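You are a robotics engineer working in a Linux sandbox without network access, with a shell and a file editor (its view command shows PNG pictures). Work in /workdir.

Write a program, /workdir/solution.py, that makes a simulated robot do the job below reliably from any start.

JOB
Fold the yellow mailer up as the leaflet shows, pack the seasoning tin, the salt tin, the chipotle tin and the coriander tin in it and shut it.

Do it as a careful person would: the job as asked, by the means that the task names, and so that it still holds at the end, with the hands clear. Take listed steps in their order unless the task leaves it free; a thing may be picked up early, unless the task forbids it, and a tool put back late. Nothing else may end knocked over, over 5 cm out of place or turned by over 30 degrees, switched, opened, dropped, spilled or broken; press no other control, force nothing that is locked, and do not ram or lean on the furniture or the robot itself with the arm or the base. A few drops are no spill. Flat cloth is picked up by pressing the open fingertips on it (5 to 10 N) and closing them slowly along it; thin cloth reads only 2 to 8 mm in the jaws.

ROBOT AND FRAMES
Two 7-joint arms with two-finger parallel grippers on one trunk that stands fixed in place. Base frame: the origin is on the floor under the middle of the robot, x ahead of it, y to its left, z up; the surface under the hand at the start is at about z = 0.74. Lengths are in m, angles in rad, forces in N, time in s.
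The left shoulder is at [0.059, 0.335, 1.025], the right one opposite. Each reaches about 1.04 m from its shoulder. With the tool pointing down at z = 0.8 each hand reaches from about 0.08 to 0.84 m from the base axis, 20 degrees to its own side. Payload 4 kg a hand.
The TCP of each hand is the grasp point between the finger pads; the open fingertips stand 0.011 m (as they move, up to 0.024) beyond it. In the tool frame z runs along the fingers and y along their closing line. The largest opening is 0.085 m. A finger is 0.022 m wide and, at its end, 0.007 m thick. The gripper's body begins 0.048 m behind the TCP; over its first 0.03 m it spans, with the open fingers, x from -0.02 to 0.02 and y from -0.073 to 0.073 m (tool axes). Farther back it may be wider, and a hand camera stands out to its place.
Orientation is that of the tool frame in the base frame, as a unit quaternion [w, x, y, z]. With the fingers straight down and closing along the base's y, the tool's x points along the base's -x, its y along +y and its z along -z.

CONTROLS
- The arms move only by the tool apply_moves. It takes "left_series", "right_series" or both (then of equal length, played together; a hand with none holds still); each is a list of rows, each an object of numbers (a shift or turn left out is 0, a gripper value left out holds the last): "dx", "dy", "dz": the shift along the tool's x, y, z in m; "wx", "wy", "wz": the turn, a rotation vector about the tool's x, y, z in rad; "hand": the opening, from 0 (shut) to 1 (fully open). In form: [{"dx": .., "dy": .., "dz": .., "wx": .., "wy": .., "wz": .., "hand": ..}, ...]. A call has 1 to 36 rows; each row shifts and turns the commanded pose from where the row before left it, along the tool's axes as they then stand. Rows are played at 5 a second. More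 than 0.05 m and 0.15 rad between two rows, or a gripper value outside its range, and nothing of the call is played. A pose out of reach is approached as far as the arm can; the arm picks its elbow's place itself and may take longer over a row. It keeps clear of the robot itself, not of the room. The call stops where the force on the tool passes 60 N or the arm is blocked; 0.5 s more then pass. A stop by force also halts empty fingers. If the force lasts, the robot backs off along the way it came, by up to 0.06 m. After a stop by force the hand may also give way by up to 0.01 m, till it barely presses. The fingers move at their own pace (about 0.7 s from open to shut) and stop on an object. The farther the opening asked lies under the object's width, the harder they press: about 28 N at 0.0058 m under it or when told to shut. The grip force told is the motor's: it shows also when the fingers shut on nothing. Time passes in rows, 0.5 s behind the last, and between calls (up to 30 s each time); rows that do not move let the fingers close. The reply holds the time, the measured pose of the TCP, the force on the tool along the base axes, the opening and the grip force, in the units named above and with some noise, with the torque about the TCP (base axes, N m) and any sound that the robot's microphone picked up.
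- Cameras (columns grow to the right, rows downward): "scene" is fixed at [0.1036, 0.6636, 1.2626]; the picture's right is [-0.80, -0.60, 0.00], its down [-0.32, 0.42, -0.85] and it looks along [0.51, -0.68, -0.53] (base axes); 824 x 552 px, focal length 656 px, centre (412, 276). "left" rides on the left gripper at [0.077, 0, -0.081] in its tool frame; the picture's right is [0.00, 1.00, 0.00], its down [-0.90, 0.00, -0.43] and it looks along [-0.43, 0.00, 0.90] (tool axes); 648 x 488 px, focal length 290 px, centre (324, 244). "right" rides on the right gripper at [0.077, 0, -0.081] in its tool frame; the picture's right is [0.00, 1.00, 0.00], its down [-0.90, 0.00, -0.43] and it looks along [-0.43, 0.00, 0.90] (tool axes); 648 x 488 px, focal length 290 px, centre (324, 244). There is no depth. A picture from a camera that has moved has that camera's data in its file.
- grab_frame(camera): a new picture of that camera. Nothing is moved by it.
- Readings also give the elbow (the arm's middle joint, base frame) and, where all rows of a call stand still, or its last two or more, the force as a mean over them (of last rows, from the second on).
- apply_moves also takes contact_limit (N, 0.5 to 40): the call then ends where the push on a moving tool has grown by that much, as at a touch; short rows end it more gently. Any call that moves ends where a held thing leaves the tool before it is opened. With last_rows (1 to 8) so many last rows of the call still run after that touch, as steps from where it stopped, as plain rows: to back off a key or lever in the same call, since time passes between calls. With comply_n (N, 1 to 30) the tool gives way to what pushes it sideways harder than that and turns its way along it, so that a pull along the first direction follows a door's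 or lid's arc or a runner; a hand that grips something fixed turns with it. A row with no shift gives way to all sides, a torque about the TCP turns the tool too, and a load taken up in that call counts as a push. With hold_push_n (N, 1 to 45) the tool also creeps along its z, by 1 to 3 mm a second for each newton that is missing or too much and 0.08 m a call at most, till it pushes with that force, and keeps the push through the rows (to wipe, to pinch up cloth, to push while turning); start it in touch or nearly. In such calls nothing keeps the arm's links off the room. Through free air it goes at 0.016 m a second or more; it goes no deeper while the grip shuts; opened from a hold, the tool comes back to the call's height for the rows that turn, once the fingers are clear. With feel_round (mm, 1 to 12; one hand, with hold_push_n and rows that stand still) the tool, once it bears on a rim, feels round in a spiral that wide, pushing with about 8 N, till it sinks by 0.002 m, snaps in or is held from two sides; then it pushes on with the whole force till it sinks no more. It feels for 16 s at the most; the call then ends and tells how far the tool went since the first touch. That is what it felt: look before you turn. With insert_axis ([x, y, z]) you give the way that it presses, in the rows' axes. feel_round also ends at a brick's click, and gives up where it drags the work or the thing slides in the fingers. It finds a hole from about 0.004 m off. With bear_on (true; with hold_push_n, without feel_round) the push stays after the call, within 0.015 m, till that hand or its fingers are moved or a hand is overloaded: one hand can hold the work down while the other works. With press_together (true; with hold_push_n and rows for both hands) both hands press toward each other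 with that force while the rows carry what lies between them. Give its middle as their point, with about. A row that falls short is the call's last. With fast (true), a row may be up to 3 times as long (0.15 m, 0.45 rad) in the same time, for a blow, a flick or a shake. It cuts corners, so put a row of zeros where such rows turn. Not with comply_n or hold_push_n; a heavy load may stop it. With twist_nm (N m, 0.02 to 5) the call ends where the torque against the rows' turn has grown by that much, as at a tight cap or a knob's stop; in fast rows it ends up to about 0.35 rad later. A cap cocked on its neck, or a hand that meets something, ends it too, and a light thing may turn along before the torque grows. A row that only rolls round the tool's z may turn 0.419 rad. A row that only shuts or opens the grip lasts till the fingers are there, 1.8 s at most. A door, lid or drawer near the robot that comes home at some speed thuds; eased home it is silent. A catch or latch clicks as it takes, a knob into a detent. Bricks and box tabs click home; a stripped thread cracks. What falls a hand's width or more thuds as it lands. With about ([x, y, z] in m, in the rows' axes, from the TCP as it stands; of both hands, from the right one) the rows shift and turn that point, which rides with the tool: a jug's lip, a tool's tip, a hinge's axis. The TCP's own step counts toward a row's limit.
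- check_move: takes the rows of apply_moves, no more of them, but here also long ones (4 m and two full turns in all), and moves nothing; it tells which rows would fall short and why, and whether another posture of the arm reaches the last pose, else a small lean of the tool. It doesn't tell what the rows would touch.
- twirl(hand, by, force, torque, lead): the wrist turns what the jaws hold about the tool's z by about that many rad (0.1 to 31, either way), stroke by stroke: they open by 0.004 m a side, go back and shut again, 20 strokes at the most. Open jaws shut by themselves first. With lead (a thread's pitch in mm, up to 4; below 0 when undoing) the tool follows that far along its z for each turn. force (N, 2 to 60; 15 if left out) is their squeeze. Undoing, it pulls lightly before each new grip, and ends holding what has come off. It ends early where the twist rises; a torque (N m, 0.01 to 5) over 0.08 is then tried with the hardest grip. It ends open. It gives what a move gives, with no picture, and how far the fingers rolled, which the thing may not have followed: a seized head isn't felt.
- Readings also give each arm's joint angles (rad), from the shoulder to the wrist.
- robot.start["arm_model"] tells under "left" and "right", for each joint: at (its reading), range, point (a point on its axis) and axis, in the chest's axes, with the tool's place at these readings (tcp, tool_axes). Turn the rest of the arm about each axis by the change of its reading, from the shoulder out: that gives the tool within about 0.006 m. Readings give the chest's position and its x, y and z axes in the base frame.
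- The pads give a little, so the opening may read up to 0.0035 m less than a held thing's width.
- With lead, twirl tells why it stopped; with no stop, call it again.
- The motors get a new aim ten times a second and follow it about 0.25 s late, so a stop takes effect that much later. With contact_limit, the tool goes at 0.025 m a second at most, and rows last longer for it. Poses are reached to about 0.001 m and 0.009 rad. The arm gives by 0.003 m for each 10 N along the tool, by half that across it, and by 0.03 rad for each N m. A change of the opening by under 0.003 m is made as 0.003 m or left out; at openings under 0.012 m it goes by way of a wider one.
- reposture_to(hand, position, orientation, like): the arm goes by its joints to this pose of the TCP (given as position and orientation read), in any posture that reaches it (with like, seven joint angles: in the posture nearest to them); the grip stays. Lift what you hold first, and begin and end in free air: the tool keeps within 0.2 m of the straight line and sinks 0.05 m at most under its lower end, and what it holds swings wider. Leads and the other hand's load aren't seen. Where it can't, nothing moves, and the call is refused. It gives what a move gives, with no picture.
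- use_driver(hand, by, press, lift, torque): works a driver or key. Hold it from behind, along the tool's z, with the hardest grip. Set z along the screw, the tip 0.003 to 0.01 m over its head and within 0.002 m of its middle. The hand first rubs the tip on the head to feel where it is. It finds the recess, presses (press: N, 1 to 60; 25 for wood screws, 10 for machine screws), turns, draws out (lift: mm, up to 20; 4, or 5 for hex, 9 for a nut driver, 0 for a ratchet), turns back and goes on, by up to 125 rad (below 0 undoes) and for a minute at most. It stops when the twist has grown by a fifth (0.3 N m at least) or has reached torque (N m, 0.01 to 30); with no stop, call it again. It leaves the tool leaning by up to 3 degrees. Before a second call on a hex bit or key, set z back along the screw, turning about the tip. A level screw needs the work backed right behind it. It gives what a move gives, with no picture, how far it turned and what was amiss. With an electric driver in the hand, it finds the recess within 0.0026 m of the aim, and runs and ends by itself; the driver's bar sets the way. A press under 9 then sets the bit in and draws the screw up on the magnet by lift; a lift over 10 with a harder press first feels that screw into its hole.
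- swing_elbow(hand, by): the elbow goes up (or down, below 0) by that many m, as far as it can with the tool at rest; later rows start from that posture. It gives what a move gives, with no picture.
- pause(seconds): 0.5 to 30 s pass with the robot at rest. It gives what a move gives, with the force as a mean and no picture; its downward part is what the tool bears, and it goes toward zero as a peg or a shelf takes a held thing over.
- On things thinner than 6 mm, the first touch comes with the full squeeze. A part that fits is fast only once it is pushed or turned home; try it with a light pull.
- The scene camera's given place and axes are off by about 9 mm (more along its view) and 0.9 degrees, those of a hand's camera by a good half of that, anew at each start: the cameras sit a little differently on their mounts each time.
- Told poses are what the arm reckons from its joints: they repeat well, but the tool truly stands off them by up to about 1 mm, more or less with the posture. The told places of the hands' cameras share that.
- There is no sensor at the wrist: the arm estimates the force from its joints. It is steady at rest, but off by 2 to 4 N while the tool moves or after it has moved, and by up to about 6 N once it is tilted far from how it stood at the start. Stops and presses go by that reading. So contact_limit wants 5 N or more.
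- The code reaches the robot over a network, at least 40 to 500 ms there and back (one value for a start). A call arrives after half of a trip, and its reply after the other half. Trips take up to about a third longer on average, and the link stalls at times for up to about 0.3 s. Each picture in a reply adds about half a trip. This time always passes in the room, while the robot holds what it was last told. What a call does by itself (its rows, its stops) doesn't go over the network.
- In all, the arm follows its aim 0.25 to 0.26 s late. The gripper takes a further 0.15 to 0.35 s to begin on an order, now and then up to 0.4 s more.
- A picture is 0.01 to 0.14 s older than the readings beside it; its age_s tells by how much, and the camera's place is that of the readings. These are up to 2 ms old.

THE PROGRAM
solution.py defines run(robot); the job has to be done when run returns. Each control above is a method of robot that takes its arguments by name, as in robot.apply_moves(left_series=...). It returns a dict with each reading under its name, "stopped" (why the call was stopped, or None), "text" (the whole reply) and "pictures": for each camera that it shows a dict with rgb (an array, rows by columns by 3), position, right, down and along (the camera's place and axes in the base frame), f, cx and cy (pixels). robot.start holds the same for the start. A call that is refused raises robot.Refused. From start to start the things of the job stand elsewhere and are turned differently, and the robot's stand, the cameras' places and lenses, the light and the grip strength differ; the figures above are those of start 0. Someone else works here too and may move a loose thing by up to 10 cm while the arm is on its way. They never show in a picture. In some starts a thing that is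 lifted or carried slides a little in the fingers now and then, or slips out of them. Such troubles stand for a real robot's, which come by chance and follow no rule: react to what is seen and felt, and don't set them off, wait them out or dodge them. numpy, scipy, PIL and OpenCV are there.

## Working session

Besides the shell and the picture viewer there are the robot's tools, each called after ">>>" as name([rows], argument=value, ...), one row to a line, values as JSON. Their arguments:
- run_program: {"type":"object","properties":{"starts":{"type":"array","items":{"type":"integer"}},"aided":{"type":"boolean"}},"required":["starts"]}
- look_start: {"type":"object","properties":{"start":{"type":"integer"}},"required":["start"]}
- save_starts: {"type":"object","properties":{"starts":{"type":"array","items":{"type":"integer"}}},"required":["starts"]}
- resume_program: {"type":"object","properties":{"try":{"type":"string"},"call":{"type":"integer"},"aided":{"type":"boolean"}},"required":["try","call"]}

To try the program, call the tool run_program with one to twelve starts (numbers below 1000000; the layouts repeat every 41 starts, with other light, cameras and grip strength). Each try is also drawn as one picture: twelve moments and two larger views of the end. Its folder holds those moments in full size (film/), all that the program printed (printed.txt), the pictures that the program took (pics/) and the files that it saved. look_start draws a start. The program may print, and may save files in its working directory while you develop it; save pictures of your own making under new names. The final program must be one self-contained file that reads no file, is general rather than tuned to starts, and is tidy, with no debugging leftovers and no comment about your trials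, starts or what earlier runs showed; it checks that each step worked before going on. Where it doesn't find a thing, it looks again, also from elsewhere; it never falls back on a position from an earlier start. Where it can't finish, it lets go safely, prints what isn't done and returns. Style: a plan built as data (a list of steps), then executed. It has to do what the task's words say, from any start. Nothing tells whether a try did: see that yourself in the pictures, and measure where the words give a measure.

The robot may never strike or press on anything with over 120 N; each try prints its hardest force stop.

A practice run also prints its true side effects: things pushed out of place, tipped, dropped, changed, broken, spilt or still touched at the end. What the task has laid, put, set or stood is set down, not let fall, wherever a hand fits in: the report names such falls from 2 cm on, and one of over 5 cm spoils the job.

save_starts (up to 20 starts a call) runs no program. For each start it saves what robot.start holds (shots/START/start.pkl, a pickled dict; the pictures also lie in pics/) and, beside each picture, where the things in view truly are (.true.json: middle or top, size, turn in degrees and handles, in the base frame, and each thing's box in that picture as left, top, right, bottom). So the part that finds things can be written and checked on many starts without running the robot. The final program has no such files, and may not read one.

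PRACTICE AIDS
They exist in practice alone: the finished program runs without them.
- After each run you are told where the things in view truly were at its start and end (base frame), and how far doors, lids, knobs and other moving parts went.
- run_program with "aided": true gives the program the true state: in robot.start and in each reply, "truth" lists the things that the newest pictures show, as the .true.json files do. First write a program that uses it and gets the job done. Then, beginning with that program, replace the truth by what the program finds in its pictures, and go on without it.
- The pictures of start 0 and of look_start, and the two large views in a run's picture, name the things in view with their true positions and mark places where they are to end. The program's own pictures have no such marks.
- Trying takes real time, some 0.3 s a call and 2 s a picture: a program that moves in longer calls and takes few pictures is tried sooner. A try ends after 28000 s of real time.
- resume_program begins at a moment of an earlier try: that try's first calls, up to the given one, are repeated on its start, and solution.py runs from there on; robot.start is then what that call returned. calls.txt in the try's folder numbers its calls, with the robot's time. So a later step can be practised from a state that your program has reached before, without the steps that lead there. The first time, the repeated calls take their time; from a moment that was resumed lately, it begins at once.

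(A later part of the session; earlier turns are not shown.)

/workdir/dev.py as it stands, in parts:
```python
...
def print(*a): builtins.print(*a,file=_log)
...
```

```bash
cd /workdir && cat st1.py st2.py
```

```text
from kit import *
def drag(k,cx,cy,yaw,r=100):
    for it in range(4):
        k.see(msg='drag')
        cur=k.T['mailer']['yaw']; d=(yaw-cur+180)%360-180; goal=V(cx,cy,740)
        if abs(d)<3 and np.linalg.norm(goal-k.o)<8: return
        d=np.clip(d,-60,60); o=k.o.copy()
        k.M=Rz(-90); k.o=o
        P=lambda s,u,z:((lambda q:(q,tool(s,90,0,18),0))(k.M.T@(goal-o)*u+Rz(d*(u-.5))@V(s*r,0,z)))
        k.mv2({s:[P(s,0,70),P(s,0,12)] for s in (1,-1)})
        k.mv2({s:[P(s,0,-5)] for s in (1,-1)},8)
        k.mv2({s:[P(s,u,-5) for u in np.linspace(0,1,7)[1:]] for s in (1,-1)},12,True)
        k.mv2({s:[P(s,1,12),P(s,1,90)] for s in (1,-1)},20)
def squeeze(k,s,E,L,amount):
    """E(t,L): pose at angle t, radius L. returns the radius to command"""
    k.mv(s,[E(0,L+7,40),E(0,L+7,8)]); k.mv(s,[E(0,L+7)],10)
    k.mv(s,[E(0,L-4)],3,True)
    e=E(0,L)[0]; u=E(0,L+1)[0]-e
    return L+(k.at(s)[0]-e)@u-amount
def back(k):
    k.mv2({1:[pose(1,25,-125,80,0,90,5)],-1:[pose(-1,-15,82,90,0,0,35)]}); k.hold(-1,pose(-1,-15,82,0,0,0,35))
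    def E(t,L,dz=-2):
        c=V(51.4,dz)+L*cs(t)*[-1,1]-V(6.5,0); return pose(1,25,c[0],c[1],0,90,5)
    L=squeeze(k,1,E,161,3)
    k.mv(1,[E(t,L) for t in (0,1.5,3,5,8,12,18,25,32,40,50)],7,True)
    k.wait(3); k.see('left',msg='M',frame=False)
    k.mv(1,[E(50,185),E(30,200)],15)
    k.mv(1,[pose(1,60,-150,150,0,0,20),pose(1,60,-30,150,100,0,30),pose(1,60,-30,60,100,0,30)])
    k.mv2({1:[pose(1,60,-30,12,100,0,30)],-1:[pose(-1,60,70,110,0,0,35)]},8)
    k.hold(1,pose(1,60,-30,0,100,0,30),via=6)
    k.see('right',msg='floor down')
    R=tool(-1,90,8,52)
    rod=lambda t,x=98,y=190,off=8:touch({'back':t},'wingL',-x,y,R,off=off)
    p=pose(-1,150,185,14,90,8,52)
    k.mv(-1,[(p[0]+[0,0,110],R,0),p])
    k.mv(-1,[pose(-1,92,188,14,90,8,52)],10)
    k.mv(-1,[rod(t) for t in (20,30,45,60,75,90,102)],10,True)
    k.wait(3)
    k.mv(-1,[rod(t) for t in (80,60,42)],20)
    k.up(1,50); k.mv(1,[pose(1,165,0,60,0,0,25,60)]); k.hold(1,pose(1,168,0,0,0,0,25,60))
    k.see('right',msg='rod set')
    R2=tool(-1,90,25,52)
    k.mv(-1,[rod(t) for t in (55,70,85,98)],12)
    k.mv(-1,[touch({'back':t},'back',-x,y,R2,off=o) for t,x,y,o in ((101,85,170,4),(104,75,140,1),(108,62,112,0),(114,55,97,0),(122,55,97,0),(130,55,97,0),(139,55,97,0))],8,True)
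    k.wait(7); k.see('right',msg='over')
    k.mv(-1,[touch({'back':t},'back',-55,97,R2) for t in (120,100,85,72)],12)
    k.out(-1,110)
    k.up(1,50)
    k.see('right',msg='back set')
def front(k):
    k.mv(1,[pose(1,150,-60,140,0,0,10),pose(1,120,-110,140,-90,0,0),pose(1,60,-125,100,-180,90,5)])
    k.mv(-1,[pose(-1,200,80,150,90,0,45),pose(-1,190,-10,150,90,0,35),pose(-1,8,10,100,90,-5,30)])
    k.hold(-1,pose(-1,0,20,0,90,-8,30),24)
    def E(t,L,dz=-2):
        c=V(-51.4,dz)+L*cs(t)*[-1,1]-V(6.5,0)
        return pose(1,25,c[0],c[1],-180,90,5)
    L=squeeze(k,1,E,58,7)
    t,R,g=k.cm(-1)
    k.mv2({1:[E(0,L)],-1:[(t+[0,-3,0],R,g)]},3,True)
    k.mv(1,[E(t,L) for t in (5,10,15,20,26,33,41,50,58)],8,True)
    k.wait(2); k.see('left',msg='lifted')
    k.mv(1,[E(55,72),E(30,90)],20)
    front2(k)
def front2(k):
    P=lambda t,lean,r=45:touch({'front':t},'front',35,-51.4-r,tool(1,-90,-85,lean))
    k.mv(1,[P(25,0,85),P(10,30,75)],20)
    k.mv(1,[P(11,30)]+[P(t,l) for t,l in ((25,30),(40,30),(55,30),(70,30),(85,30),(100,28),(112,26),(125,24),(139,22))],8,True)
    k.wait(7); k.see('left',msg='over')
    k.mv(1,[P(t,l) for t,l in ((120,25),(100,28),(85,30),(70,30))],12)
    k.out(1,50)
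    k.see('left',msg='front set')
    k.mv(1,[pose(1,150,-110,110,-90,0,10),pose(1,150,-110,110,0,0,10),pose(1,150,-110,110,90,0,20)])
def ears(k,s,top=132):
    n=SN[s]; a={'front':k.ang['front'],'back':k.ang['back']}
    F=lambda t:touch(dict(a,**{'fear'+n:t}),'fear'+n,s*117,-80,tool(s,90,-10,25))
    p=F(-20); k.mv(s,[(p[0]+[0,0,70],p[1],0),p])
    k.mv(s,[F(t) for t in np.linspace(0,top,10)],8,True)
    k.wait(6); k.see(HN[-s],msg='fear over')
    k.mv(s,[F(t) for t in np.linspace(top,55,6)],12)
    def B(t):
        d=np.interp(t,[0,60,135],[10,0,-25])
        return touch(dict(a,**{'bear'+n:t}),'bear'+n,s*117,82,tool(s,90+d,d,55))
    p=B(-25)
    k.mv(s,[pose(s,160,-30,60,90,0,40),pose(s,165,50,35,100,10,55),pose(s,160,90,30,100,10,55),p])
    k.mv(s,[B(t) for t in np.linspace(0,top,10)],8,True)
    k.wait(6); k.see(HN[-s],msg='bear over')
    k.mv(s,[B(t) for t in np.linspace(top,55,6)],12)
    k.out(s,50)
    k.see(HN[-s],'scene',msg='bear set')
def swap(k,s):
    """hand s becomes the holder"""
    k.up(-s,100)
    k.mv2({s:[pose(s,150,-10,110,90,0,30)],-s:[pose(-s,150,-10,110,90,0,25)]})
    k.mv(s,[pose(s,20,-5,100,90,0,25)]); k.hold(s,pose(s,20,-5,0,90,0,25),20)
def side_up(k,s):
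    n=SN[s]
    k.hold(-s,pose(-s,35,-5,0,90,0,20),20)
    def E(t,L,dz=-2):
        c=V(150,dz)+L*cs(t)+V(6.5,0); return pose(s,c[0],-24,c[1],90,180,5)
    k.mv(s,[E(0,67,110)])
    L=squeeze(k,s,E,59.5,5.5)
    k.mv(s,[E(t,L) for t in (0,5,10,16,23,31,41)],8,True); k.wait(2); k.see(HN[-s],msg='lift')
    k.mv(s,[E(41,75),E(25,85)],20)
    k.see(HN[-s],msg='lift set')
    P=lambda o,t,i,x,lean:touch({'outer'+n:o,'top'+n:t,'inner'+n:i},'inner'+n,s*x,-10,tool(s,90,0,lean))
    k.mv(s,[P(0,0,25,240,30),P(0,0,7,225,30)],20)
    k.mv(s,[P(0,0,9,205,30)]+[P(o,5,20,200,32) for o in (0,10,20,35,50)]+[P(o,6,24,x,32) for o,x in ((65,192),(80,185),(92,185))],12,True); k.see(HN[-s],msg='up')
def knee(k,s):
    n=SN[s]
    P=lambda o,t,i,x,lean:touch({'outer'+n:o,'top'+n:t,'inner'+n:i},'inner'+n,s*x,-10,tool(s,90,0,lean))
    for t in (15,30,50,75):
        k.mv(s,[P(97,t,25,185,30)],8,True); k.see(HN[-s],msg=f'knee{t}')
    k.see('scene',HN[s])
def roll(k,s):
    n=SN[s]
    P=lambda o,t,i,x,lean:touch({'outer'+n:o,'top'+n:t,'inner'+n:i},'inner'+n,s*x,-10,tool(s,90,0,lean))
    k.mv(s,[P(96,65,55,190,20),P(95,70,65,193,10)],8,True); k.see(HN[-s],msg='knee more')
    k.wait(4)
    k.out(s,70); k.see(HN[-s],msg='knee set')
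    G=lambda xo,gap,z:pose(s,xo-gap/2,0,z,90,0,0,gap)
    k.mv(s,[G(96,50,125)])
    k.mv(s,[G(96,50,80),G(96,50,60)],10,True); k.see(HN[-s],msg='down60')
    k.mv(s,[G(94,48,40),G(92,44,28)],8,True); k.see(HN[-s],msg='down28')
    for g in (32,22,14,10):
        k.mv(s,[G(91,g,25 if g>20 else 22)]*2,8,True); k.see(HN[-s],msg=f'gap{g}')
    k.see('scene',HN[s])
def G(s,xo,zo,lean,gap,y=0):
    c=V(xo,zo)-gap/2*cs(-lean); return pose(s,c[0],y,c[1],90,0,lean,gap)
def roll2(k,s):
    n=SN[s]
    p=G(s,130,30,30,85)
    k.mv(s,[(p[0]-p[1][:,2]*90,p[1],85),(p[0]-p[1][:,2]*80,p[1],85)])
    k.mv(s,[p],15,True); k.see(HN[-s],msg='straddle')
    k.mv(s,[G(s,115,35,35,85),G(s,102,40,42,85),G(s,90,42,48,85)],10,True); k.see(HN[-s],msg='upright')
    for a in ((90,42,45,68),(90,42,30,58),(90,38,12,52),(90,28,0,38),(90,22,0,24),(90,20,0,15),(90,20,0,9)):
        k.mv(s,[G(s,*a)]*2,8,True,ramp=True); k.see(HN[-s],msg=str(a))
    k.see('scene',HN[s])
from st1 import *
def earb(t): return float(np.interp(t,[135,143,149,158],[0,-18,-36,-68]))
FLAP=lambda s,z=0:pose(s,168,0,z,0,0,25,60)
MID=lambda s,z=0,x=0:pose(s,x,-8,z,90,-15,30)
def back2(k,top=158):
    """from the rod-set state: right hand on side flap"""
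    R=tool(-1,90,8,52)
    rod=lambda t,x=98,y=190,off=8:touch({'back':t},'wingL',-x,y,R,off=off)
    R2=tool(-1,90,25,52); R3=tool(-1,90,25,42)
    k.mv(-1,[rod(t) for t in (55,70,85,98)],12)
    k.mv(-1,[touch({'back':t},'back',-x,y,r,off=o) for t,x,y,o,r in ((101,85,170,4,R2),(104,75,140,1,R2),(108,62,112,0,R2),(114,55,97,0,R2),(122,45,97,0,R2),(130,35,97,0,R3),(139,30,97,0,R3),(149,30,97,0,R3),(top,30,97,0,R3))],8,True)
    k.wait(7); k.see('right',msg='over')
    k.mv(-1,[touch({'back':t},'back',-30,97,R3) for t in (140,120,100,85)],12)
    t,R,g=k.cm(-1); k.mv(-1,[(t+[-60,15,60],R,0),(t+[-130,15,80],R,0)])
    k.see('right',msg='back set')
def front3(k,top=158):
    k.up(1,60)
    k.mv(1,[pose(1,150,-60,140,0,0,10),pose(1,120,-110,140,-90,0,0),pose(1,60,-125,100,-180,90,5)])
    k.mv(-1,[pose(-1,200,80,150,90,0,45),pose(-1,190,10,150,90,0,35),pose(-1,170,5,100,90,-10,38),pose(-1,110,15,40,90,-10,38)])
    k.hold(-1,pose(-1,90,19,0,90,-10,38),24,15)
    def E(t,L,dz=-2):
        c=V(-51.4,dz)+L*cs(t)*[-1,1]-V(6.5,0)
        return pose(1,-76,c[0],c[1],-180,90,5)
    L=squeeze(k,1,E,58,7)
    t,R,g=k.cm(-1)
    k.mv2({1:[E(0,L)],-1:[(t+[0,-3,0],R,g)]},3,True)
    k.mv(1,[E(t,L) for t in (5,10,15,20,26,33,41,50,58)],8,True)
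    k.wait(2); k.see('left',msg='lifted')
    k.mv(1,[E(55,72),E(30,90)],20)
    k.see('left',msg='lift set')
    P=lambda t,lean,r=45:touch({'front':t},'front',-64,-51.4-r,tool(1,-90,-70,lean))
    k.mv(1,[P(25,0,85),P(10,30,75)],20)
    k.mv(1,[P(11,30)]+[P(t,30) for t in (25,40,55,70,85,100,112,125,139,149,top)],8,True)
    k.wait(7); k.see('left',msg='over')
    k.mv(1,[P(t,30) for t in (140,120,100,85,70)],12)
    k.out(1,50)
    k.see('left',msg='front set')
    k.mv(1,[pose(1,150,-110,110,-90,0,10),pose(1,150,-80,130,0,0,10),pose(1,180,-30,130,85,0,20)])
    k.up(-1,30); k.out(-1,110); k.mv(-1,[pose(-1,150,-10,110,90,0,25),MID(-1,100)]); k.hold(-1,MID(-1),20)
def earposes(s,a):
    n=SN[s]; rr=lambda t:np.interp(t,[60,140],[121,124])
    F=lambda t:touch(dict(a,**{'fear'+n:t}),'fear'+n,s*rr(t),-66,tool(s,85,np.interp(t,[0,90],[-85,0]),np.interp(t,[0,90],[15,22])))
    def B(t):
        d=np.interp(t,[0,60,135],[10,0,-25])
        return touch(dict(a,**{'bear'+n:t}),'bear'+n,s*rr(t),70,tool(s,87+min(d,0),d,55))
    return F,B
def ears2(k,s,top=140):
    F,B=earposes(s,{'front':min(91,k.ang['front']),'back':min(91,k.ang['back'])})
    k.mv(s,[pose(s,185,0,110,85,0,40),pose(s,185,60,45,87,10,55),pose(s,160,95,30,87,10,55),pose(s,120,92,20,87,10,55)])
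    k.mv(s,[B(t) for t in np.linspace(0,top,11)],8,True)
    k.wait(6); k.see(HN[-s],msg='bear over')
    k.mv(s,[B(t) for t in np.linspace(top,70,6)],12)
    k.out(s,70)
    p=F(-40); k.mv(s,[pose(s,160,-40,100,90,0,30),(p[0]+[0,0,70],p[1],0)]); k.see(HN[s],HN[-s],msg='bear set')
    k.mv(s,[p])
    k.mv(s,[F(t) for t in np.linspace(-20,top,12)],8,True)
    k.wait(6); k.see(HN[-s],msg='fear over')
    k.mv(s,[F(t) for t in np.linspace(top,70,6)],12); k.out(s,70); k.see(HN[s],HN[-s],msg='fear set')
def swap2(k,s):
    k.up(-s,110)
    k.mv2({s:[pose(s,150,-15,110,90,0,30)],-s:[pose(-s,180,-20,120,85,0,20)]})
    k.mv(s,[MID(s,100)]); k.hold(s,MID(s),20)

def repush(k,s):
    P=lambda t:touch({'front':t},'front',s*45,-100,tool(s,85,-60,12))
    p=P(55); k.mv(s,[pose(s,160,-40,120,85,0,15),(p[0]+[0,0,60],p[1],0),p])
    k.mv(s,[P(80),P(95)],6,True); k.wait(3); k.see(HN[s],msg='front pushed'); k.mv(s,[P(60)],10); k.see(HN[s],HN[-s],msg='released'); k.up(s,60)

PARK=lambda s:pose(s,185,-15,125,85,0,20)
HOLD=lambda s,z=0:pose(s,25,-8,z,85,-10,14)
def reback(k,s):
    P=lambda t:touch({'back':t},'back',s*65,100,tool(s,87,20,55))
    k.mv(s,[PARK(s),pose(s,195,60,70,87,10,55),pose(s,160,110,65,87,20,55),P(65)])
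    k.mv(s,[P(96)],5,True); k.wait(1); k.see(HN[-s],msg='pushed'); k.mv(s,[P(65)],10); k.see(HN[-s],msg='released')
    k.mv(s,[pose(s,160,110,65,87,20,55),pose(s,195,60,70,87,10,55),PARK(s)])
def side2(k,s):
    n=SN[s]
    def E(t,L,dz=-2):
        c=V(150,dz)+L*cs(t)+V(6.5,0); return pose(s,c[0],-8,c[1],85,180,5)
    k.mv(s,[E(0,67,110)])
    L=squeeze(k,s,E,59.5,5.5)
    k.mv(s,[E(t,L) for t in (0,5,10,16,23,31,41)],8,True); k.wait(2); k.see(HN[-s],msg='lift')
    k.mv(s,[E(41,75),E(25,85)],20)
    P=lambda o,t,i,x,lean:touch({'outer'+n:o,'top'+n:t,'inner'+n:i},'inner'+n,s*x,-12,tool(s,87,-8,lean))
    k.mv(s,[P(0,0,25,240,30),P(0,0,7,225,30)],20)
    k.mv(s,[P(0,0,9,205,30)]+[P(o,5,20,200,32) for o in (0,10,20,35,50)]+[P(o,6,24,x,32) for o,x in ((65,192),(80,180),(92,172))],12,True); k.see(HN[-s],msg='up')
    for t,i,x in ((20,25,173),(40,28,177),(60,35,183),(75,50,190)):
        k.mv(s,[P(97,t,i,x,32)],6,True); k.see(HN[s],HN[-s],msg=f'knee{t}')
    k.wait(5)
    k.out(s,70); k.see(HN[s],HN[-s],msg='knee set')
def G2(s,xo,zo,lean,gap,y=-10):
    c=V(xo,zo)-gap/2*cs(-lean); return (V(s*c[0],y,c[1]),Rx(3)@tool(s,90,0,lean),gap)
def roll3(k,s):
    p=G2(s,130,30,30,85); q=(p[0]-p[1][:,2]*85,p[1],0)
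    k.mv(s,[q]); k.see(HN[s],msg='free'); k.mv(s,[(q[0],q[1],85)]*4)
    k.mv(s,[p],15,True)
    k.mv(s,[G2(s,115,35,35,85),G2(s,102,40,42,85),G2(s,90,42,48,85)],10,True); k.see(HN[s],HN[-s],msg='upright')
    for a in ((90,42,45,68),(90,42,30,56),(90,36,18,46),(90,26,11,33),(90,23,6,22),(90,22,2,14),(90,22,0,8)):
        k.mv(s,[G2(s,*a)]*2,8,True,ramp=True); k.see(HN[s],HN[-s],msg=str(a))
    k.wait(3); k.rep([s])
    k.mv(s,[G2(s,96,22,0,22)]*3,8,True); k.see(HN[s],HN[-s],'scene',msg='open')
def grip_wall(k,s):
    p=lambda z,g:(V(s*85,-10,z),Rx(3)@tool(s,90),g)
    k.mv(s,[p(24,22)]); k.mv(s,[p(24,3)]); k.mv(s,[p(18,3)],3,True)
```

```bash
cd /workdir && cat st3.py; cat solution.py; cat L; cat mont.py; ls runs | tail -5; ls runs/051_start0; ls shots/1 shots/1/pics; cat shots/1/pics/*scene.true.json | head -80
```

```text
from st2 import *
def pack(k,s,name,X,z0,w):
    k.see('scene',HN[s])
    T=k.T[name]; c=k.M.T@(V(*T['centre'])*1000-k.o); print(name,T)
    a=(T['yaw']-k.T['mailer']['yaw'])
    a=a%180-180 if s>0 else a%180
    if s>0 and a<-170: a+=180
    if s<0 and a>170: a-=180
    R0=Rx(5)@tool(s,90)
    P=lambda z,g:(V(c[0],c[1],z)+Rz(a)@V(0,-5,0),Rz(a)@R0,g)
    k.mv(s,[(P(130,60)[0],Rz(a/2)@R0,60),P(90,60)]); k.mv(s,[P(25,60),P(4,60)],20)
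    k.mv(s,[P(4,w-4)]); k.rep([s]); k.mv(s,[P(30,w-4),P(120,w-4)],25)
    Q=lambda z,g,x=X:(V(s*x,-2,z),R0,g)
    k.mv(s,[(PARK(s)[0],Rz(a/2)@R0,w-4),Q(120,w-4,100),Q(100,w-4),Q(z0+16,w-4)]); k.see(HN[s])
    k.mv(s,[Q(z0+1,w-4)],3,True,contact_limit=6)
    t,R,g=k.cm(s); k.mv(s,[(t,R,w+5)]*4,show=True); k.mv(s,[(t+[0,-4,100],R,w+5)],20); k.see(HN[s]); print(k.T[name])
    k.mv(s,[PARK(s)])
def lidposes(a):
    Rl,tl=frames(a)['lid']; at=lambda x,y:Rl@V(x,y,1.4)+tl
    grip=lambda s,x,g:(at(s*x,165),tool(s,0,0,75),g)
    FL=lambda t:touch(dict(a,flap=t),'flap',5,208.9+40,tool(1,85,-90,np.interp(t,[0,90,150],[-10,8,8])))
    top=lambda s,dz:(at(-s*5,208.9)+[0,0,dz],tool(s,85,0,15),0)
    def W(s,t):
        n=SN[s]; return touch(dict(a,**{'wing'+n:t}),'wing'+n,s*112,151,tool(s,85,np.interp(t,[0,90,170],[10,0,-4]),72))
    return grip,FL,top,W
def lid(k,ftop=176,wtop=166):
    a=dict(back=k.ang['back'],lid=k.ang.get('lid',0)); grip,FL,top,W=lidposes(a)
    p=grip(-1,62,30); k.mv(-1,[pose(-1,220,0,150,45,0,45,30),(p[0]-p[1][:,2]*95,p[1],30)]); k.mv(-1,[p],15); k.mv(-1,[grip(-1,62,0)],show=True)
    p=FL(-25); k.mv(1,[pose(1,170,0,240,85,0,10),(V(40,p[0][1],240),p[1],0),p])
    k.mv(1,[FL(t) for t in np.linspace(0,ftop,13)],8,True); k.see("left","right",msg="flap over")
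    k.mv(1,[FL(t) for t in np.linspace(ftop,45,7)],10); k.up(1,45); k.see('right','left',msg='flap set')
    k.mv(1,[top(1,25),top(1,8)]); k.mv(1,[top(1,-8)],4,True)
    k.mv(-1,[grip(-1,62,30)]*4); k.out(-1,100)
    wing(k,-1,W,wtop)
    k.up(1,50); k.mv2({1:[pose(1,200,20,190,85,0,40)],-1:[pose(-1,150,20,210,85,0,30)]})
    k.mv(-1,[top(-1,40),top(-1,8)]); k.mv(-1,[top(-1,-8)],4,True)
    wing(k,1,W,wtop)
    k.up(-1,50); k.mv2({s:[pose(s,185,-15,200,85,0,20)] for s in (1,-1)}); k.see('left','right','scene',msg='bent')
def wing(k,s,W,wtop):
    p=W(s,-25); k.mv(s,[(p[0]-p[1][:,2]*80,p[1],0),p])
    k.mv(s,[W(s,t) for t in np.linspace(0,wtop,13)],8,True); k.wait(7); k.see(HN[s],HN[-s],msg='wing over')
    k.mv(s,[W(s,t) for t in np.linspace(wtop,55,7)],10); k.out(s,70); k.see(HN[s],HN[-s],msg='wing set')
def straddle(th,ph,drop,x=25):
    H=V(51.4,59.2); d=lambda a:V(-np.sin(np.radians(a)),np.cos(np.radians(a))); n=lambda a:V(np.cos(np.radians(a)),np.sin(np.radians(a)))
    F=H+99.7*d(th); z=F[1]-drop
    on=lambda P,a:(P+1.4*n(a)+d(a)*(z-P[1]-1.4*n(a)[1])/d(a)[1])[0]
    y1=on(H,th); y0=on(F,th+ph) if ph else y1-80
    return pose(1,x,(y0+y1)/2,z,0,0,0,y1-y0)
def shut(k):
    k.mv(-1,[pose(-1,150,10,130,85,0,30),pose(-1,89,10,72,85,0,30)]); k.mv(-1,[pose(-1,88,10,55,85,0,30)],4,True)
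    t,R,g=straddle(0,0,24); t=t+[0,10,0]
    k.mv(1,[pose(1,150,10,220,45,0,5,80),(t+[0,0,60],R,g),(t,R,g)])
    k.mv(1,[straddle(th,0,24) for th in (0,10,20,30,40)],8,True); k.see('right','left',msg='40')
    for a in ((50,100,26),(56,117,26),(62,117,26),(68,111,22),(75,103,15)):
        k.mv(1,[straddle(*a)]*2,6,True,ramp=True); k.see('right','left',msg=str(a))
    k.mv(1,[pose(1,25,-20,64,0,0,0,70)],5,True); k.see('right','left',msg='down')
    k.up(1,60); k.see('right','left',msg='free')
    P=lambda z:pose(1,25,-35,z,85,0,0)
    k.mv(1,[P(120),P(85)])
    for z in (64,60,56,50): k.mv(1,[P(z)],4,True); k.see('right','left',msg=f'press{z}')
    k.wait(5); k.up(1,80); k.up(-1,60); k.mv2({s:[PARK(s)] for s in (1,-1)}); k.see('right','left','scene',msg='end')
    k.wait(10); k.see('right',msg='later')
def corner(a,th):
    """highest point of the lid's free edge"""
    Rl,tl=frames(dict(a,lid=th+90-a['back']))['lid']; return Rl@V(0,208.9,1.4)+tl
def straddle2(a,th,ph,drop,x=0,gap=None):
    Rb,tb=frames(a)['back']; H=(Rb@V(0,109.2,1.4)+tb)[1:]
    d=lambda a:V(-np.sin(np.radians(a)),np.cos(np.radians(a))); n=lambda a:V(np.cos(np.radians(a)),np.sin(np.radians(a)))
    F=H+99.7*d(th); z=F[1]-drop
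    on=lambda P,a:(P+1.4*n(a)+d(a)*(z-P[1]-1.4*n(a)[1])/d(a)[1])[0]
    y1=on(H,th); y0=y1-gap if gap else on(F,th+ph)
    return pose(1,x,(y0+y1)/2,z,0,0,0,y1-y0)
def shut2(k):
    k.ang.setdefault('back',88); a=dict(back=k.ang['back']); th0=k.ang.get('lid',0)+a['back']-90
    see=lambda m:k.see('left','right',msg=m,frame=False)
    def must(st):
        if st: raise SystemExit
    C=lambda th,c:(corner(a,th)+[0,0,1.8-c],tool(1,85),0)
    must(k.mv2({1:[pose(1,100,20,220,85),C(th0,-40),C(th0,-8)],-1:[pose(-1,200,-15,140,85,0,25)]*3}))
    must(k.mv(1,[C(th0,5)],4,True)); see('pressed')
    for ths in ((3,8,14,20),(27,35,42),(49,55)):
        must(k.mv(1,[C(t,np.interp(t,[10,35],[5,1.5])) for t in ths],6,True)); see(f'arc{ths[-1]}')
    k.wait(7)
    must(k.mv(1,[C(t,1) for t in (48,40,32,24,16)],8)); k.up(1,30); see('lid set')
    th=k.ang['lid']+k.ang['back']-90
    p=straddle2(a,th,0,14,gap=80)
    must(k.mv(1,[(p[0]+[0,0,50],tool(1,45),80),(p[0]+[0,5,40],p[1],80),(p[0]+[0,5,0],p[1],80)]))
    must(k.mv(1,[straddle2(a,t,0,d,gap=80) for t,d in ((th,14),(40,21),(48,25))],6,True)); see('48')
    for q in ((52,100,26),(56,117,26),(62,117,26),(68,111,22),(75,103,15)):
        must(k.mv(1,[straddle2(a,*q)]*2,6,True,ramp=True)); see(str(q))
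    must(k.mv(1,[pose(1,0,-20,64,0,0,0,70)],5,True)); see('down')
    k.wait(5)
    k.up(1,60); see('free')
    P=lambda z:pose(1,0,-35,z,0,0,0)
    k.mv(1,[P(120),P(95)])
    for z in (64,60,56,50): must(k.mv(1,[P(z)],4,True)); see(f'press{z}')
    k.wait(7); k.up(1,80); k.mv(1,[pose(1,100,-15,150,45),PARK(1)]); k.see('right','left','scene',msg='end')
    k.wait(10); k.see('right',msg='later')
def shut3(k):
    k.ang.setdefault('back',90.5); a=dict(back=k.ang['back']); th0=k.ang.get('lid',0)+a['back']-90
    see=lambda m:k.see('left',msg=m,frame=False)
    def must(st):
        if st and 'held' not in st: raise SystemExit
    C=lambda th,c:(corner(a,th)+[0,0,1.8-c],tool(1,85),0)
    must(k.mv2({1:[pose(1,100,20,220,85),C(th0,-40),C(th0,-8)],-1:[pose(-1,200,-15,140,85,0,25)]*3}))
    must(k.mv(1,[C(t,np.interp(t,[10,35],[5,1.5])) for t in (th0,3,8,14,20,27,35,42,49,56)],6,True))
    k.wait(5)
    must(k.mv(1,[C(t,1) for t in (48,40,32,24,16)],8)); k.up(1,30); see('lid set')
    th=k.ang['lid']+k.ang['back']-90
    p=straddle2(a,th,0,14,gap=80)
    must(k.mv(1,[(p[0]+[0,0,50],tool(1,45),80),(p[0]+[0,5,40],p[1],80),(p[0]+[0,5,0],p[1],80)]))
    must(k.mv(1,[straddle2(a,t,0,d,gap=80) for t,d in ((th,14),(40,21),(48,25))],6,True)); see('48')
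    S=lambda y1,y0,z:pose(1,0,(y0+y1)/2,z,0,0,0,y1-y0)
    for q in ((8,-37,94),(9,-39,85),(9,-41,77),(9,-45,70),(9,-66,66),(9,-66,60),(9,-66,55),(9,-66,50)):
        must(k.mv(1,[S(*q)]*2,4,True,ramp=True)); see(str(q))
    k.wait(7)
    k.up(1,15,step=4); see('eased'); k.up(1,60); see('free')
    k.mv(1,[pose(1,100,-15,150,45),PARK(1)]); k.see('right','left','scene',msg='end')
    k.wait(10); k.see('right',msg='later')
def shut4(k):
    a=dict(back=k.ang['back']); th0=k.ang.get('lid',0)+a['back']-90
    see=lambda m:k.see('left',msg=m,frame=False)
    def must(st):
        if st and 'held' not in st: raise SystemExit
    C=lambda th,c:(corner(a,th)+[0,0,1.8-c],tool(1,85),0)
    must(k.mv2({1:[pose(1,100,20,220,85),C(th0,-40),C(th0,-15)],-1:[pose(-1,200,-15,140,85,0,25)]*3}))
    for ths in ((th0,),(3,8,14,20),(27,35,42),(49,56)):
        must(k.mv(1,[C(t,np.interp(t,[10,35],[5,1.5])) for t in ths],6,True)); see(f'arc{ths[-1]}')
    k.wait(5)
    must(k.mv(1,[C(t,1) for t in (48,40,32,24,16)],8)); k.up(1,30); see('lid set')
    S=lambda y1,y0,z:pose(1,0,(y0+y1)/2,z,0,0,0,y1-y0)
    p=S(11,-70,140)
    must(k.mv(1,[(p[0]+[0,0,30],tool(1,45),81),(p[0]+[0,0,20],p[1],81),p]))
    for q in ((9,-70,115),(9,-64,102),(9,-52,98),(8,-39,94),(9,-41,85),(9,-43,77),(9,-46,70),(9,-66,66),(9,-66,60),(9,-66,53)):
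        must(k.mv(1,[S(*q)]*2,4,True,ramp=True)); see(str(q))
    k.wait(7)
    k.up(1,15,step=4); see('eased'); k.up(1,60); see('free')
    k.mv(1,[pose(1,100,-15,150,45),PARK(1)]); k.see('right','left','scene',msg='end')
    k.wait(20); k.see('right',msg='later')
def tuck(back,th,ph,w,gap=None,dz=0):
    H=(frames(dict(back=back))['back'][0]@V(0,109.2,1.4)+frames(dict(back=back))['back'][1])[1:]
    d=lambda a:V(-np.sin(np.radians(a)),np.cos(np.radians(a))); n=lambda a:V(np.cos(np.radians(a)),np.sin(np.radians(a)))
    y0,z=H+99.7*d(th)+w*d(th+ph)+1.4*n(th+ph)
    y1=y0+gap if gap else H[0]+(1.4-(z-H[1])*n(th)[1])/n(th)[0]
    print('   ',th,ph,w,np.round([y1,y0,z],1))
    return pose(1,-25,(y0+y1)/2,z+dz,0,0,0,y1-y0)
def shut5(k):
    b=k.ang.get('back',90)+.5
    see=lambda m:k.see('left',msg=m,frame=False)
    def must(st):
        if st and 'held' not in st: raise SystemExit
    p=tuck(b,0,57,30,56,15)
    must(k.mv2({1:[pose(1,100,20,230,45,0,0,56),(p[0]+[0,0,25],p[1],56),p],-1:[pose(-1,200,-15,140,85,0,25)]*3}))
    B=lambda o:touch({'back':90},'back',-28,51.4+30,tool(-1,87,25,55),off=o)
    k.mv(-1,[pose(-1,195,70,70,87,10,55),(B(25)[0]+[-60,10,30],B(0)[1],0),B(15)]); k.mv(-1,[B(0.5)],5,True)
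    for qs in ([(2,80,30,56),(10,85,30,56),(20,85,30,56),(30,85,30,56),(38,86,30,56)],[(44,95,30,58)],[(49,105,30,60)],[(55,114,30,64)],[(62,114,28,66),(69,112,23,68)]):
        must(k.mv(1,[tuck(b,*q,dz=-1.5) for q in qs],4,True,ramp=True)); see(str(qs[-1]))
        if abs(k.T['mailer'].get('tilt',0))>6: raise SystemExit
    S=lambda y1,y0,z:pose(1,-25,(y0+y1)/2,z,0,0,0,y1-y0)
    for q in ((17,-48,68),(14,-64,64),(12,-66,59),(12,-66,54)):
        must(k.mv(1,[S(*q)]*2,4,True,ramp=True)); see(str(q))
    k.wait(7)
    k.up(1,15,step=4); see('eased'); k.up(1,140); see('free')
    k.mv(-1,[B(15),(B(25)[0]+[-60,10,30],B(0)[1],0),pose(-1,195,70,70,87,10,55),PARK(-1)]); k.mv(1,[pose(1,100,-15,200,45),PARK(1)]); k.see('right','left','scene',msg='end')
    k.wait(20); k.see('right',msg='later')
import sys; sys.path.insert(0,'/workdir')
from st3 import *
def run(robot):
    k=K(robot); k.ang['back']=90; k.see('right','left')
    shut5(k)
#!/bin/bash
d=$(ls -d /workdir/runs/* | tail -1); echo $d; cat $d/log.txt | cut -c1-${1:-260}; tail -5 $d/printed.txt | cut -c1-300
import sys,glob
from PIL import Image
# usage: mont.py [pattern] [cols] [scale] [slice] ; newest run
d=sorted(glob.glob('runs/*'))[-1]
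pat=sys.argv[1] if len(sys.argv)>1 else 'pics/*.png'
if pat.startswith('runs'): f=sorted(glob.glob(pat))
else: f=[x for x in sorted(glob.glob(d+'/'+pat)) if '/000_' not in x]
cols=int(sys.argv[2]) if len(sys.argv)>2 else 3
sc=float(sys.argv[3]) if len(sys.argv)>3 else 1
if len(sys.argv)>4: f=eval('f['+sys.argv[4]+']')
w,h=int(648*sc),int(488*sc)
W=Image.new('RGB',(w*cols,h*((len(f)+cols-1)//cols)))
for i,n in enumerate(f):
    im=Image.open(n); im.thumbnail((w,h)) if sc<=1 else None
    W.paste(im,(w*(i%cols),h*(i//cols)))
W.save('pics/m.png'); print(len(f))
047_start0
048_start0
049_start0
050_start0
051_start0
calls.txt
film
film.png
log.txt
pics
printed.txt
solution.py
shots/1:
pics
start.pkl

shots/1/pics:
000_left.json
000_left.png
000_left.true.json
000_right.json
000_right.png
000_right.true.json
000_scene.json
000_scene.png
000_scene.true.json
{"time_s": 0.0, "things": [{"name": "yellow mailer", "centre": [0.418, -0.128, 0.741], "size": [0.176, 0.103, 0.003], "yaw": -72.0, "tilt": 0, "foot_top_z": [0.74, 0.743], "box": [375, 297, 470, 377]}, {"name": "seasoning tin", "centre": [0.628, 0.095, 0.749], "size": [0.034, 0.07, 0.018], "yaw": -106.0, "tilt": 0, "foot_top_z": [0.74, 0.758], "box": [159, 394, 226, 440]}, {"name": "yellow mailer inside", "top": [0.422, -0.127, 0.743], "size": [0.132, 0.076], "yaw": -72.0}, {"name": "salt tin", "centre": [0.424, 0.151, 0.749], "size": [0.032, 0.06, 0.018], "yaw": -144.0, "tilt": 0, "foot_top_z": [0.74, 0.758], "box": [332, 452, 382, 512]}, {"name": "chipotle tin", "centre": [0.404, -0.397, 0.749], "size": [0.034, 0.07, 0.018], "yaw": 105.0, "tilt": 0, "foot_top_z": [0.74, 0.758], "box": [437, 234, 481, 253]}, {"name": "coriander tin", "centre": [0.541, -0.418, 0.749], "size": [0.032, 0.06, 0.018], "yaw": 114.0, "tilt": 0, "foot_top_z":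 [0.74, 0.758], "box": [364, 222, 400, 241]}, {"name": "yellow mailer left wall top", "centre": [0.371, 0.014, 0.741], "moves": "turns", "axis": [0.95, 0.32, 0.0], "pivot": [0.372, 0.011, 0.741], "now": -0.0, "shut_open": [90.0, 0.0], "box": [392, 400, 478, 410]}, {"name": "yellow mailer left outer wall", "centre": [0.381, -0.016, 0.741], "moves": "turns", "axis": [0.95, 0.32, 0.0], "pivot": [0.39, -0.044, 0.741], "now": -0.0, "shut_open": [90.0, 0.0], "box": [385, 369, 481, 408]}, {"name": "yellow mailer left inner wall", "centre": [0.361, 0.044, 0.741], "handles": [[0.354, 0.064, 0.741]], "moves": "turns", "axis": [0.95, 0.32, 0.0], "pivot": [0.37, 0.018, 0.741], "now": -0.0, "shut_open": [90.0, 0.0], "box": [393, 403, 486, 446]}, {"name": "yellow mailer left back ear", "centre": [0.459, -0.001, 0.741], "handles": [[0.45, 0.014, 0.741]], "moves": "turns", "axis": [0.95, 0.32, 0.0], "pivot": [0.468, -0.022, 0.741], "now": 0.0, "shut_open": [90.0, 0.0], "box": [339, 374, 386, 403]}, {"name": "yellow mailer left front ear", "centre": [0.309, -0.051, 0.741], "handles": [[0.307, -0.033, 0.741]], "moves": "turns", "axis": [0.95, 0.32, 0.0], "pivot": [0.314, -0.073, 0.741], "now": -0.0, "shut_open": [90.0, 0.0], "box": [472, 365, 517, 393]}, {"name": "yellow mailer left lid wing", "centre": [0.539, 0.016, 0.741], "handles": [[0.542, 0.038, 0.741]], "moves": "turns", "axis": [0.95, 0.32, 0.0], "pivot": [0.544, -0.005, 0.741], "now": 0.0, "shut_open": [90.0, 0.0], "box": [260, 374, 335, 406]}, {"name": "yellow mailer back wall", "centre": [0.495, -0.102, 0.741], "moves": "turns", "axis": [0.32, -0.95, 0.0], "pivot": [0.467, -0.112, 0.741], "now": -0.0, "shut_open": [90.0, 0.0], "box": [335, 303, 386, 379]}, {"name": "yellow mailer front wall", "centre": [0.342, -0.153, 0.741],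 "moves": "turns", "axis": [-0.32, 0.95, 0.0], "pivot": [0.369, -0.144, 0.741], "now": 0.0, "shut_open": [90.0, 0.0], "box": [447, 296, 515, 369]}, {"name": "yellow mailer lid", "centre": [0.569, -0.077, 0.741], "moves": "turns", "axis": [0.32, -0.95, 0.0], "pivot": [0.522, -0.093, 0.741], "now": -0.0, "shut_open": [90.0, 0.0], "box": [254, 308, 337, 381]}, {"name": "yellow mailer right outer wall", "centre": [0.455, -0.239, 0.741], "moves": "turns", "axis": [-0.95, -0.32, 0.0], "pivot": [0.446, -0.212, 0.741], "now": -0.0, "shut_open": [90.0, 0.0], "box": [373, 278, 447, 302]}]}
```

View /workdir/start0/pics/000_scene.png

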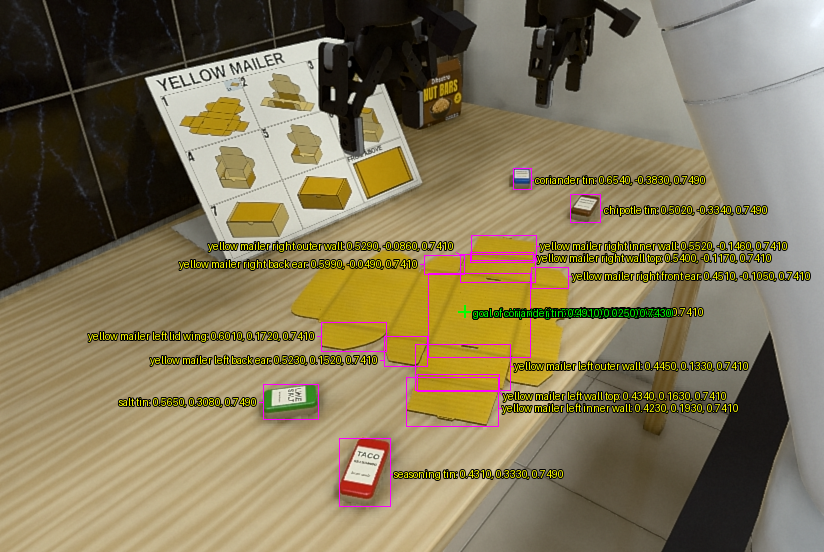

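```bash
cd /workdir && for r in 034 035 037 038 040 041 049 051; do echo $r $(ls runs/${r}_start0/pics/*.png | wc -l) $(ls runs/${r}_start0/pics/*.png | tail -3); done; cat runs/051_start0/pics/$(ls runs/051_start0/pics | grep right.json | tail -1); ls runs/051_start0/pics | head; python3 - <<'E'
from PIL import Image
import glob
def last(r,cam,i=-1): return sorted(glob.glob(f'runs/{r}_start0/pics/*_{cam}.png'))[i]
f=[last('035','right',-3),last('035','left',-1),last('037','right',-1),last('040','left',-1),last('049','right',-1),last('051','right',-1)]
print(f)
W=Image.new('RGB',(648*3,488*2))
for i,n in enumerate(f): W.paste(Image.open(n),(648*(i%3),488*(i//3)))
W.save('pics/m.png')
E
```

```text
034 15 runs/034_start0/pics/123_left.png runs/034_start0/pics/126_right.png runs/034_start0/pics/127_left.png
035 22 runs/035_start0/pics/157_left.png runs/035_start0/pics/160_left.png runs/035_start0/pics/161_right.png
037 19 runs/037_start0/pics/211_left.png runs/037_start0/pics/214_right.png runs/037_start0/pics/215_left.png
038 23 runs/038_start0/pics/251_right.png runs/038_start0/pics/252_left.png runs/038_start0/pics/253_scene.png
040 16 runs/040_start0/pics/353_left.png runs/040_start0/pics/354_right.png runs/040_start0/pics/355_scene.png
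041 25 runs/041_start0/pics/418_left.png runs/041_start0/pics/419_right.png runs/041_start0/pics/420_scene.png
049 40 runs/049_start0/pics/517_left.png runs/049_start0/pics/518_scene.png runs/049_start0/pics/520_right.png
051 18 runs/051_start0/pics/508_left.png runs/051_start0/pics/509_scene.png runs/051_start0/pics/511_right.png
{"position": [0.3588, -0.2043, 0.9662], "right": [0.0928, 0.9356, 0.3406], "down": [0.8996, -0.2254, 0.3741], "along": [0.4267, 0.2717, -0.8626], "f": 290.4, "cx": 324.0, "cy": 244.0, "age_s": 0.037}475_scene.json
475_scene.png
476_right.json
476_right.png
477_left.json
477_left.png
482_left.json
482_left.png
484_left.json
484_left.png
['runs/035_start0/pics/149_right.png', 'runs/035_start0/pics/160_left.png', 'runs/037_start0/pics/214_right.png', 'runs/040_start0/pics/353_left.png', 'runs/049_start0/pics/520_right.png', 'runs/051_start0/pics/511_right.png']
```

View /workdir/pics/m.png

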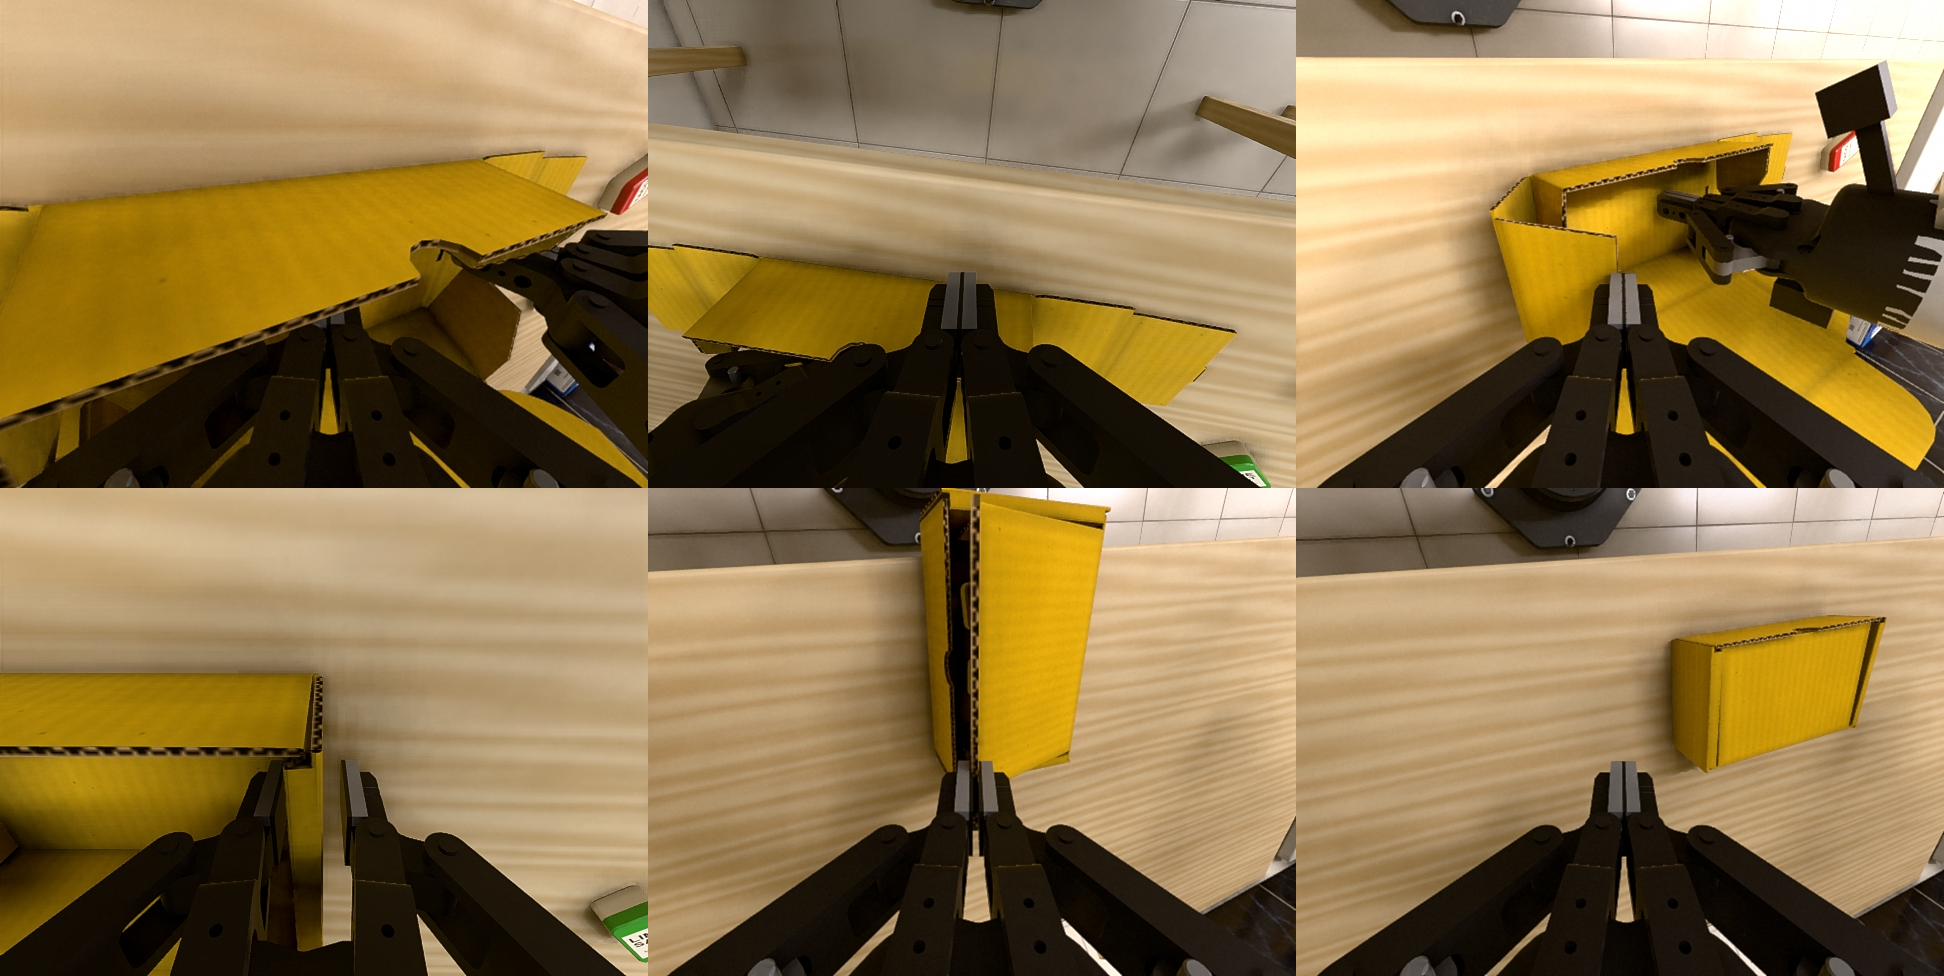

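```bash
cd /workdir && cat runs/*/log.txt | grep -o "\[['\"].*['\"]\]" | sed 's/[0-9]\+\(\.[0-9]\+\)\?/N/g' | sort | uniq -c | sort -rn | cut -c1-330 | head -24; grep -h "\*\*\*\|heard" runs/*/log.txt | cut -c1-50,150-400 | head -5; tail -4 runs/051_start0/calls.txt | cut -c1-300; python3 - <<'E'
import pickle
s=pickle.load(open('shots/1/start.pkl','rb'))
print({k:(v if k not in('pictures','arm_model','text') else '..') for k,v in s.items()})
print(s['arm_model']['right'])
print({k:(v if k!='rgb' else v.shape) for k,v in s['pictures']['left'].items()})
E
```

```text
     13 ['stops so far: N']
      4 ['stopped in row N (right hand): the held thing left the tool; the commanded pose is now the measured one']
      2 ['stopped in row N (right hand): the force on the tool passed its limit at N N (the readings are from after the stop); the commanded pose is now the measured one']
      2 ['hardest press of base, trunk or arm so far: N N']
      2 ['hardest press of base, trunk or arm so far: N N', 'stopped in row N (right hand): the force on the tool passed its limit at N N (the readings are from after the stop); the commanded pose is now the measured one']
      2 ["stopped in row N (right hand): the force on the tool changed by as much as was asked; the commanded pose now lies on the row's line, as far along as the tool got"]
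      2 ["stopped in row N (left hand): the force on the tool changed by as much as was asked; the commanded pose now lies on the row's line, as far along as the tool got"]
      1 ['the right forearm leant on something, up to N N']
      1 ['the right forearm leant on something, up to N N', 'hardest press of base, trunk or arm so far: N N', "stopped in row N (right hand): the arm was blocked (forearm on the robot's body); the commanded pose is now the measured one"]
      1 ['stops so far: N', 'stopped in row N (left hand): the arm was blocked (arm near the other arm); the commanded pose is now the measured one']
      1 ['stopped', 'text', 'time', 'left_position', 'left_orientation', 'left_force', 'left_moment', 'left_finger_gap', 'left_grasp_force', 'left_joint angles', 'left_elbow', 'right_position', 'right_orientation', 'right_force', 'right_moment', 'right_finger_gap', 'right_grasp_force', 'right_joint angles', 'right_elbow', "right
      1 ['stopped in row N (left hand): the held thing left the tool; the commanded pose is now the measured one']
      1 ['right hand out of reach, approached as far as the arm can: row N (row N: the arm would meet the other arm; short by N m and N rad)', 'stops so far: N']
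      1 ['left hand out of reach, approached as far as the arm can: row N (row N: the arm would meet the other arm; short by N m and N rad)']
      1 ['left hand out of reach, approached as far as the arm can: row N (row N: the arm would meet the other arm; short by N m and N rad)', 'right hand out of reach, approached as far as the arm can: row N (row N: the arm would meet the other arm; short by N m and N rad)']
      1 ['left hand out of reach, approached as far as the arm can: row N (row N: joint N at its end (N is at the shoulder); short by N m and N rad)']
      1 ['left hand out of reach, approached as far as the arm can: row N (row N: joint N at its end (N is at the shoulder); short by N m and N rad)', 'right hand out of reach, approached as far as the arm can: row N (row N: joint N, N at its end (N is at the shoulder); short by N m and N rad)']
      1 ['heard: click']
t=458  l (-79.4,-12.3,84.1) e(0.3,-0.2,-0.6) F(-1.
443 809.8 s grab_frame
444 810.4 s grab_frame
445 831.6 s pause
446 832.0 s grab_frame
{'stopped': None, 'text': '..', 'time': 0.0, 'left_position': [0.3762, 0.0098, 0.9969], 'left_orientation': [0.0, 0.0, 1.0, 0.0], 'left_force': [0.0, 0.0, 0.0], 'left_moment': [0.0, 0.0, 0.0], 'left_finger_gap': 0.0851, 'left_grasp_force': 0.0, 'left_joint angles': [0.737, 0.38, -0.075, 1.546, 0.03, 1.216, 2.325], 'left_elbow': [0.179, 0.2291, 1.4161], 'right_position': [0.4439, -0.4425, 1.0778], 'right_orientation': [0.0, 0.001, 1.0, 0.0], 'right_force': [0.0, 0.0, 0.0], 'right_moment': [0.0, 0.0, 0.0], 'right_finger_gap': 0.0851, 'right_grasp_force': 0.1, 'right_joint angles': [0.436, 0.283, 0.976, 1.536, -0.236, 1.449, -2.594], 'right_elbow': [0.1751, -0.2851, 1.4268], 'chest position': [-0.0001, -0.0001, 1.0247], 'chest axes': [[1.0, 0.0, 0.0], [0.0, 1.0, 0.0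], [0.0, 0.0, 1.0]], 'pictures': '..', 'arm_model': '..'}
{'at': [0.4372, 0.28309, 0.97581, 1.53589, -0.23579, 1.4481, -2.59426], 'range': [[-3.05433, 3.05433], [-2.19911, 2.19911], [-3.05433, 3.05433], [0.03491, 2.53073], [-3.05433, 3.05433], [-2.04204, 2.04204], [-3.05433, 3.05433]], 'point': [[0.06, -0.33, -0.1284], [0.0623, -0.3349, 0.0], [0.1182, -0.3158, 0.202], [0.1745, -0.2855, 0.4025], [0.3541, -0.3881, 0.3754], [0.4438, -0.4428, 0.3624], [0.4439, -0.4425, 0.1949]], 'axis': [[0.0, 0.0, 1.0], [-0.4234, 0.906, 0.0], [-0.2531, -0.1183, -0.9602], [0.483, 0.8445, -0.2313], [-0.8465, 0.5179, 0.123], [0.5219, 0.853, 0.0005], [0.0002, -0.0007, 1.0]], 'slides': [False, False, False, False, False, False, False], 'tcp': [0.4439, -0.4424, 0.0529], 'tool_axes': [[-1.0, 0.0018, 0.0002], [0.0018, 1.0, 0.0007], [-0.0002, 0.0007, -1.0]]}
{'position': array([0.2986, 0.0093, 1.0791]), 'right': array([-5.e-04,  1.e+00, -7.e-04]), 'down': array([9.025e-01, 8.000e-04, 4.307e-01]), 'along': array([ 4.307e-01, -4.000e-04, -9.025e-01]), 'f': 290.4, 'cx': 324.0, 'cy': 244.0, 'age_s': 0.03, 'rgb': (488, 648, 3)}
```

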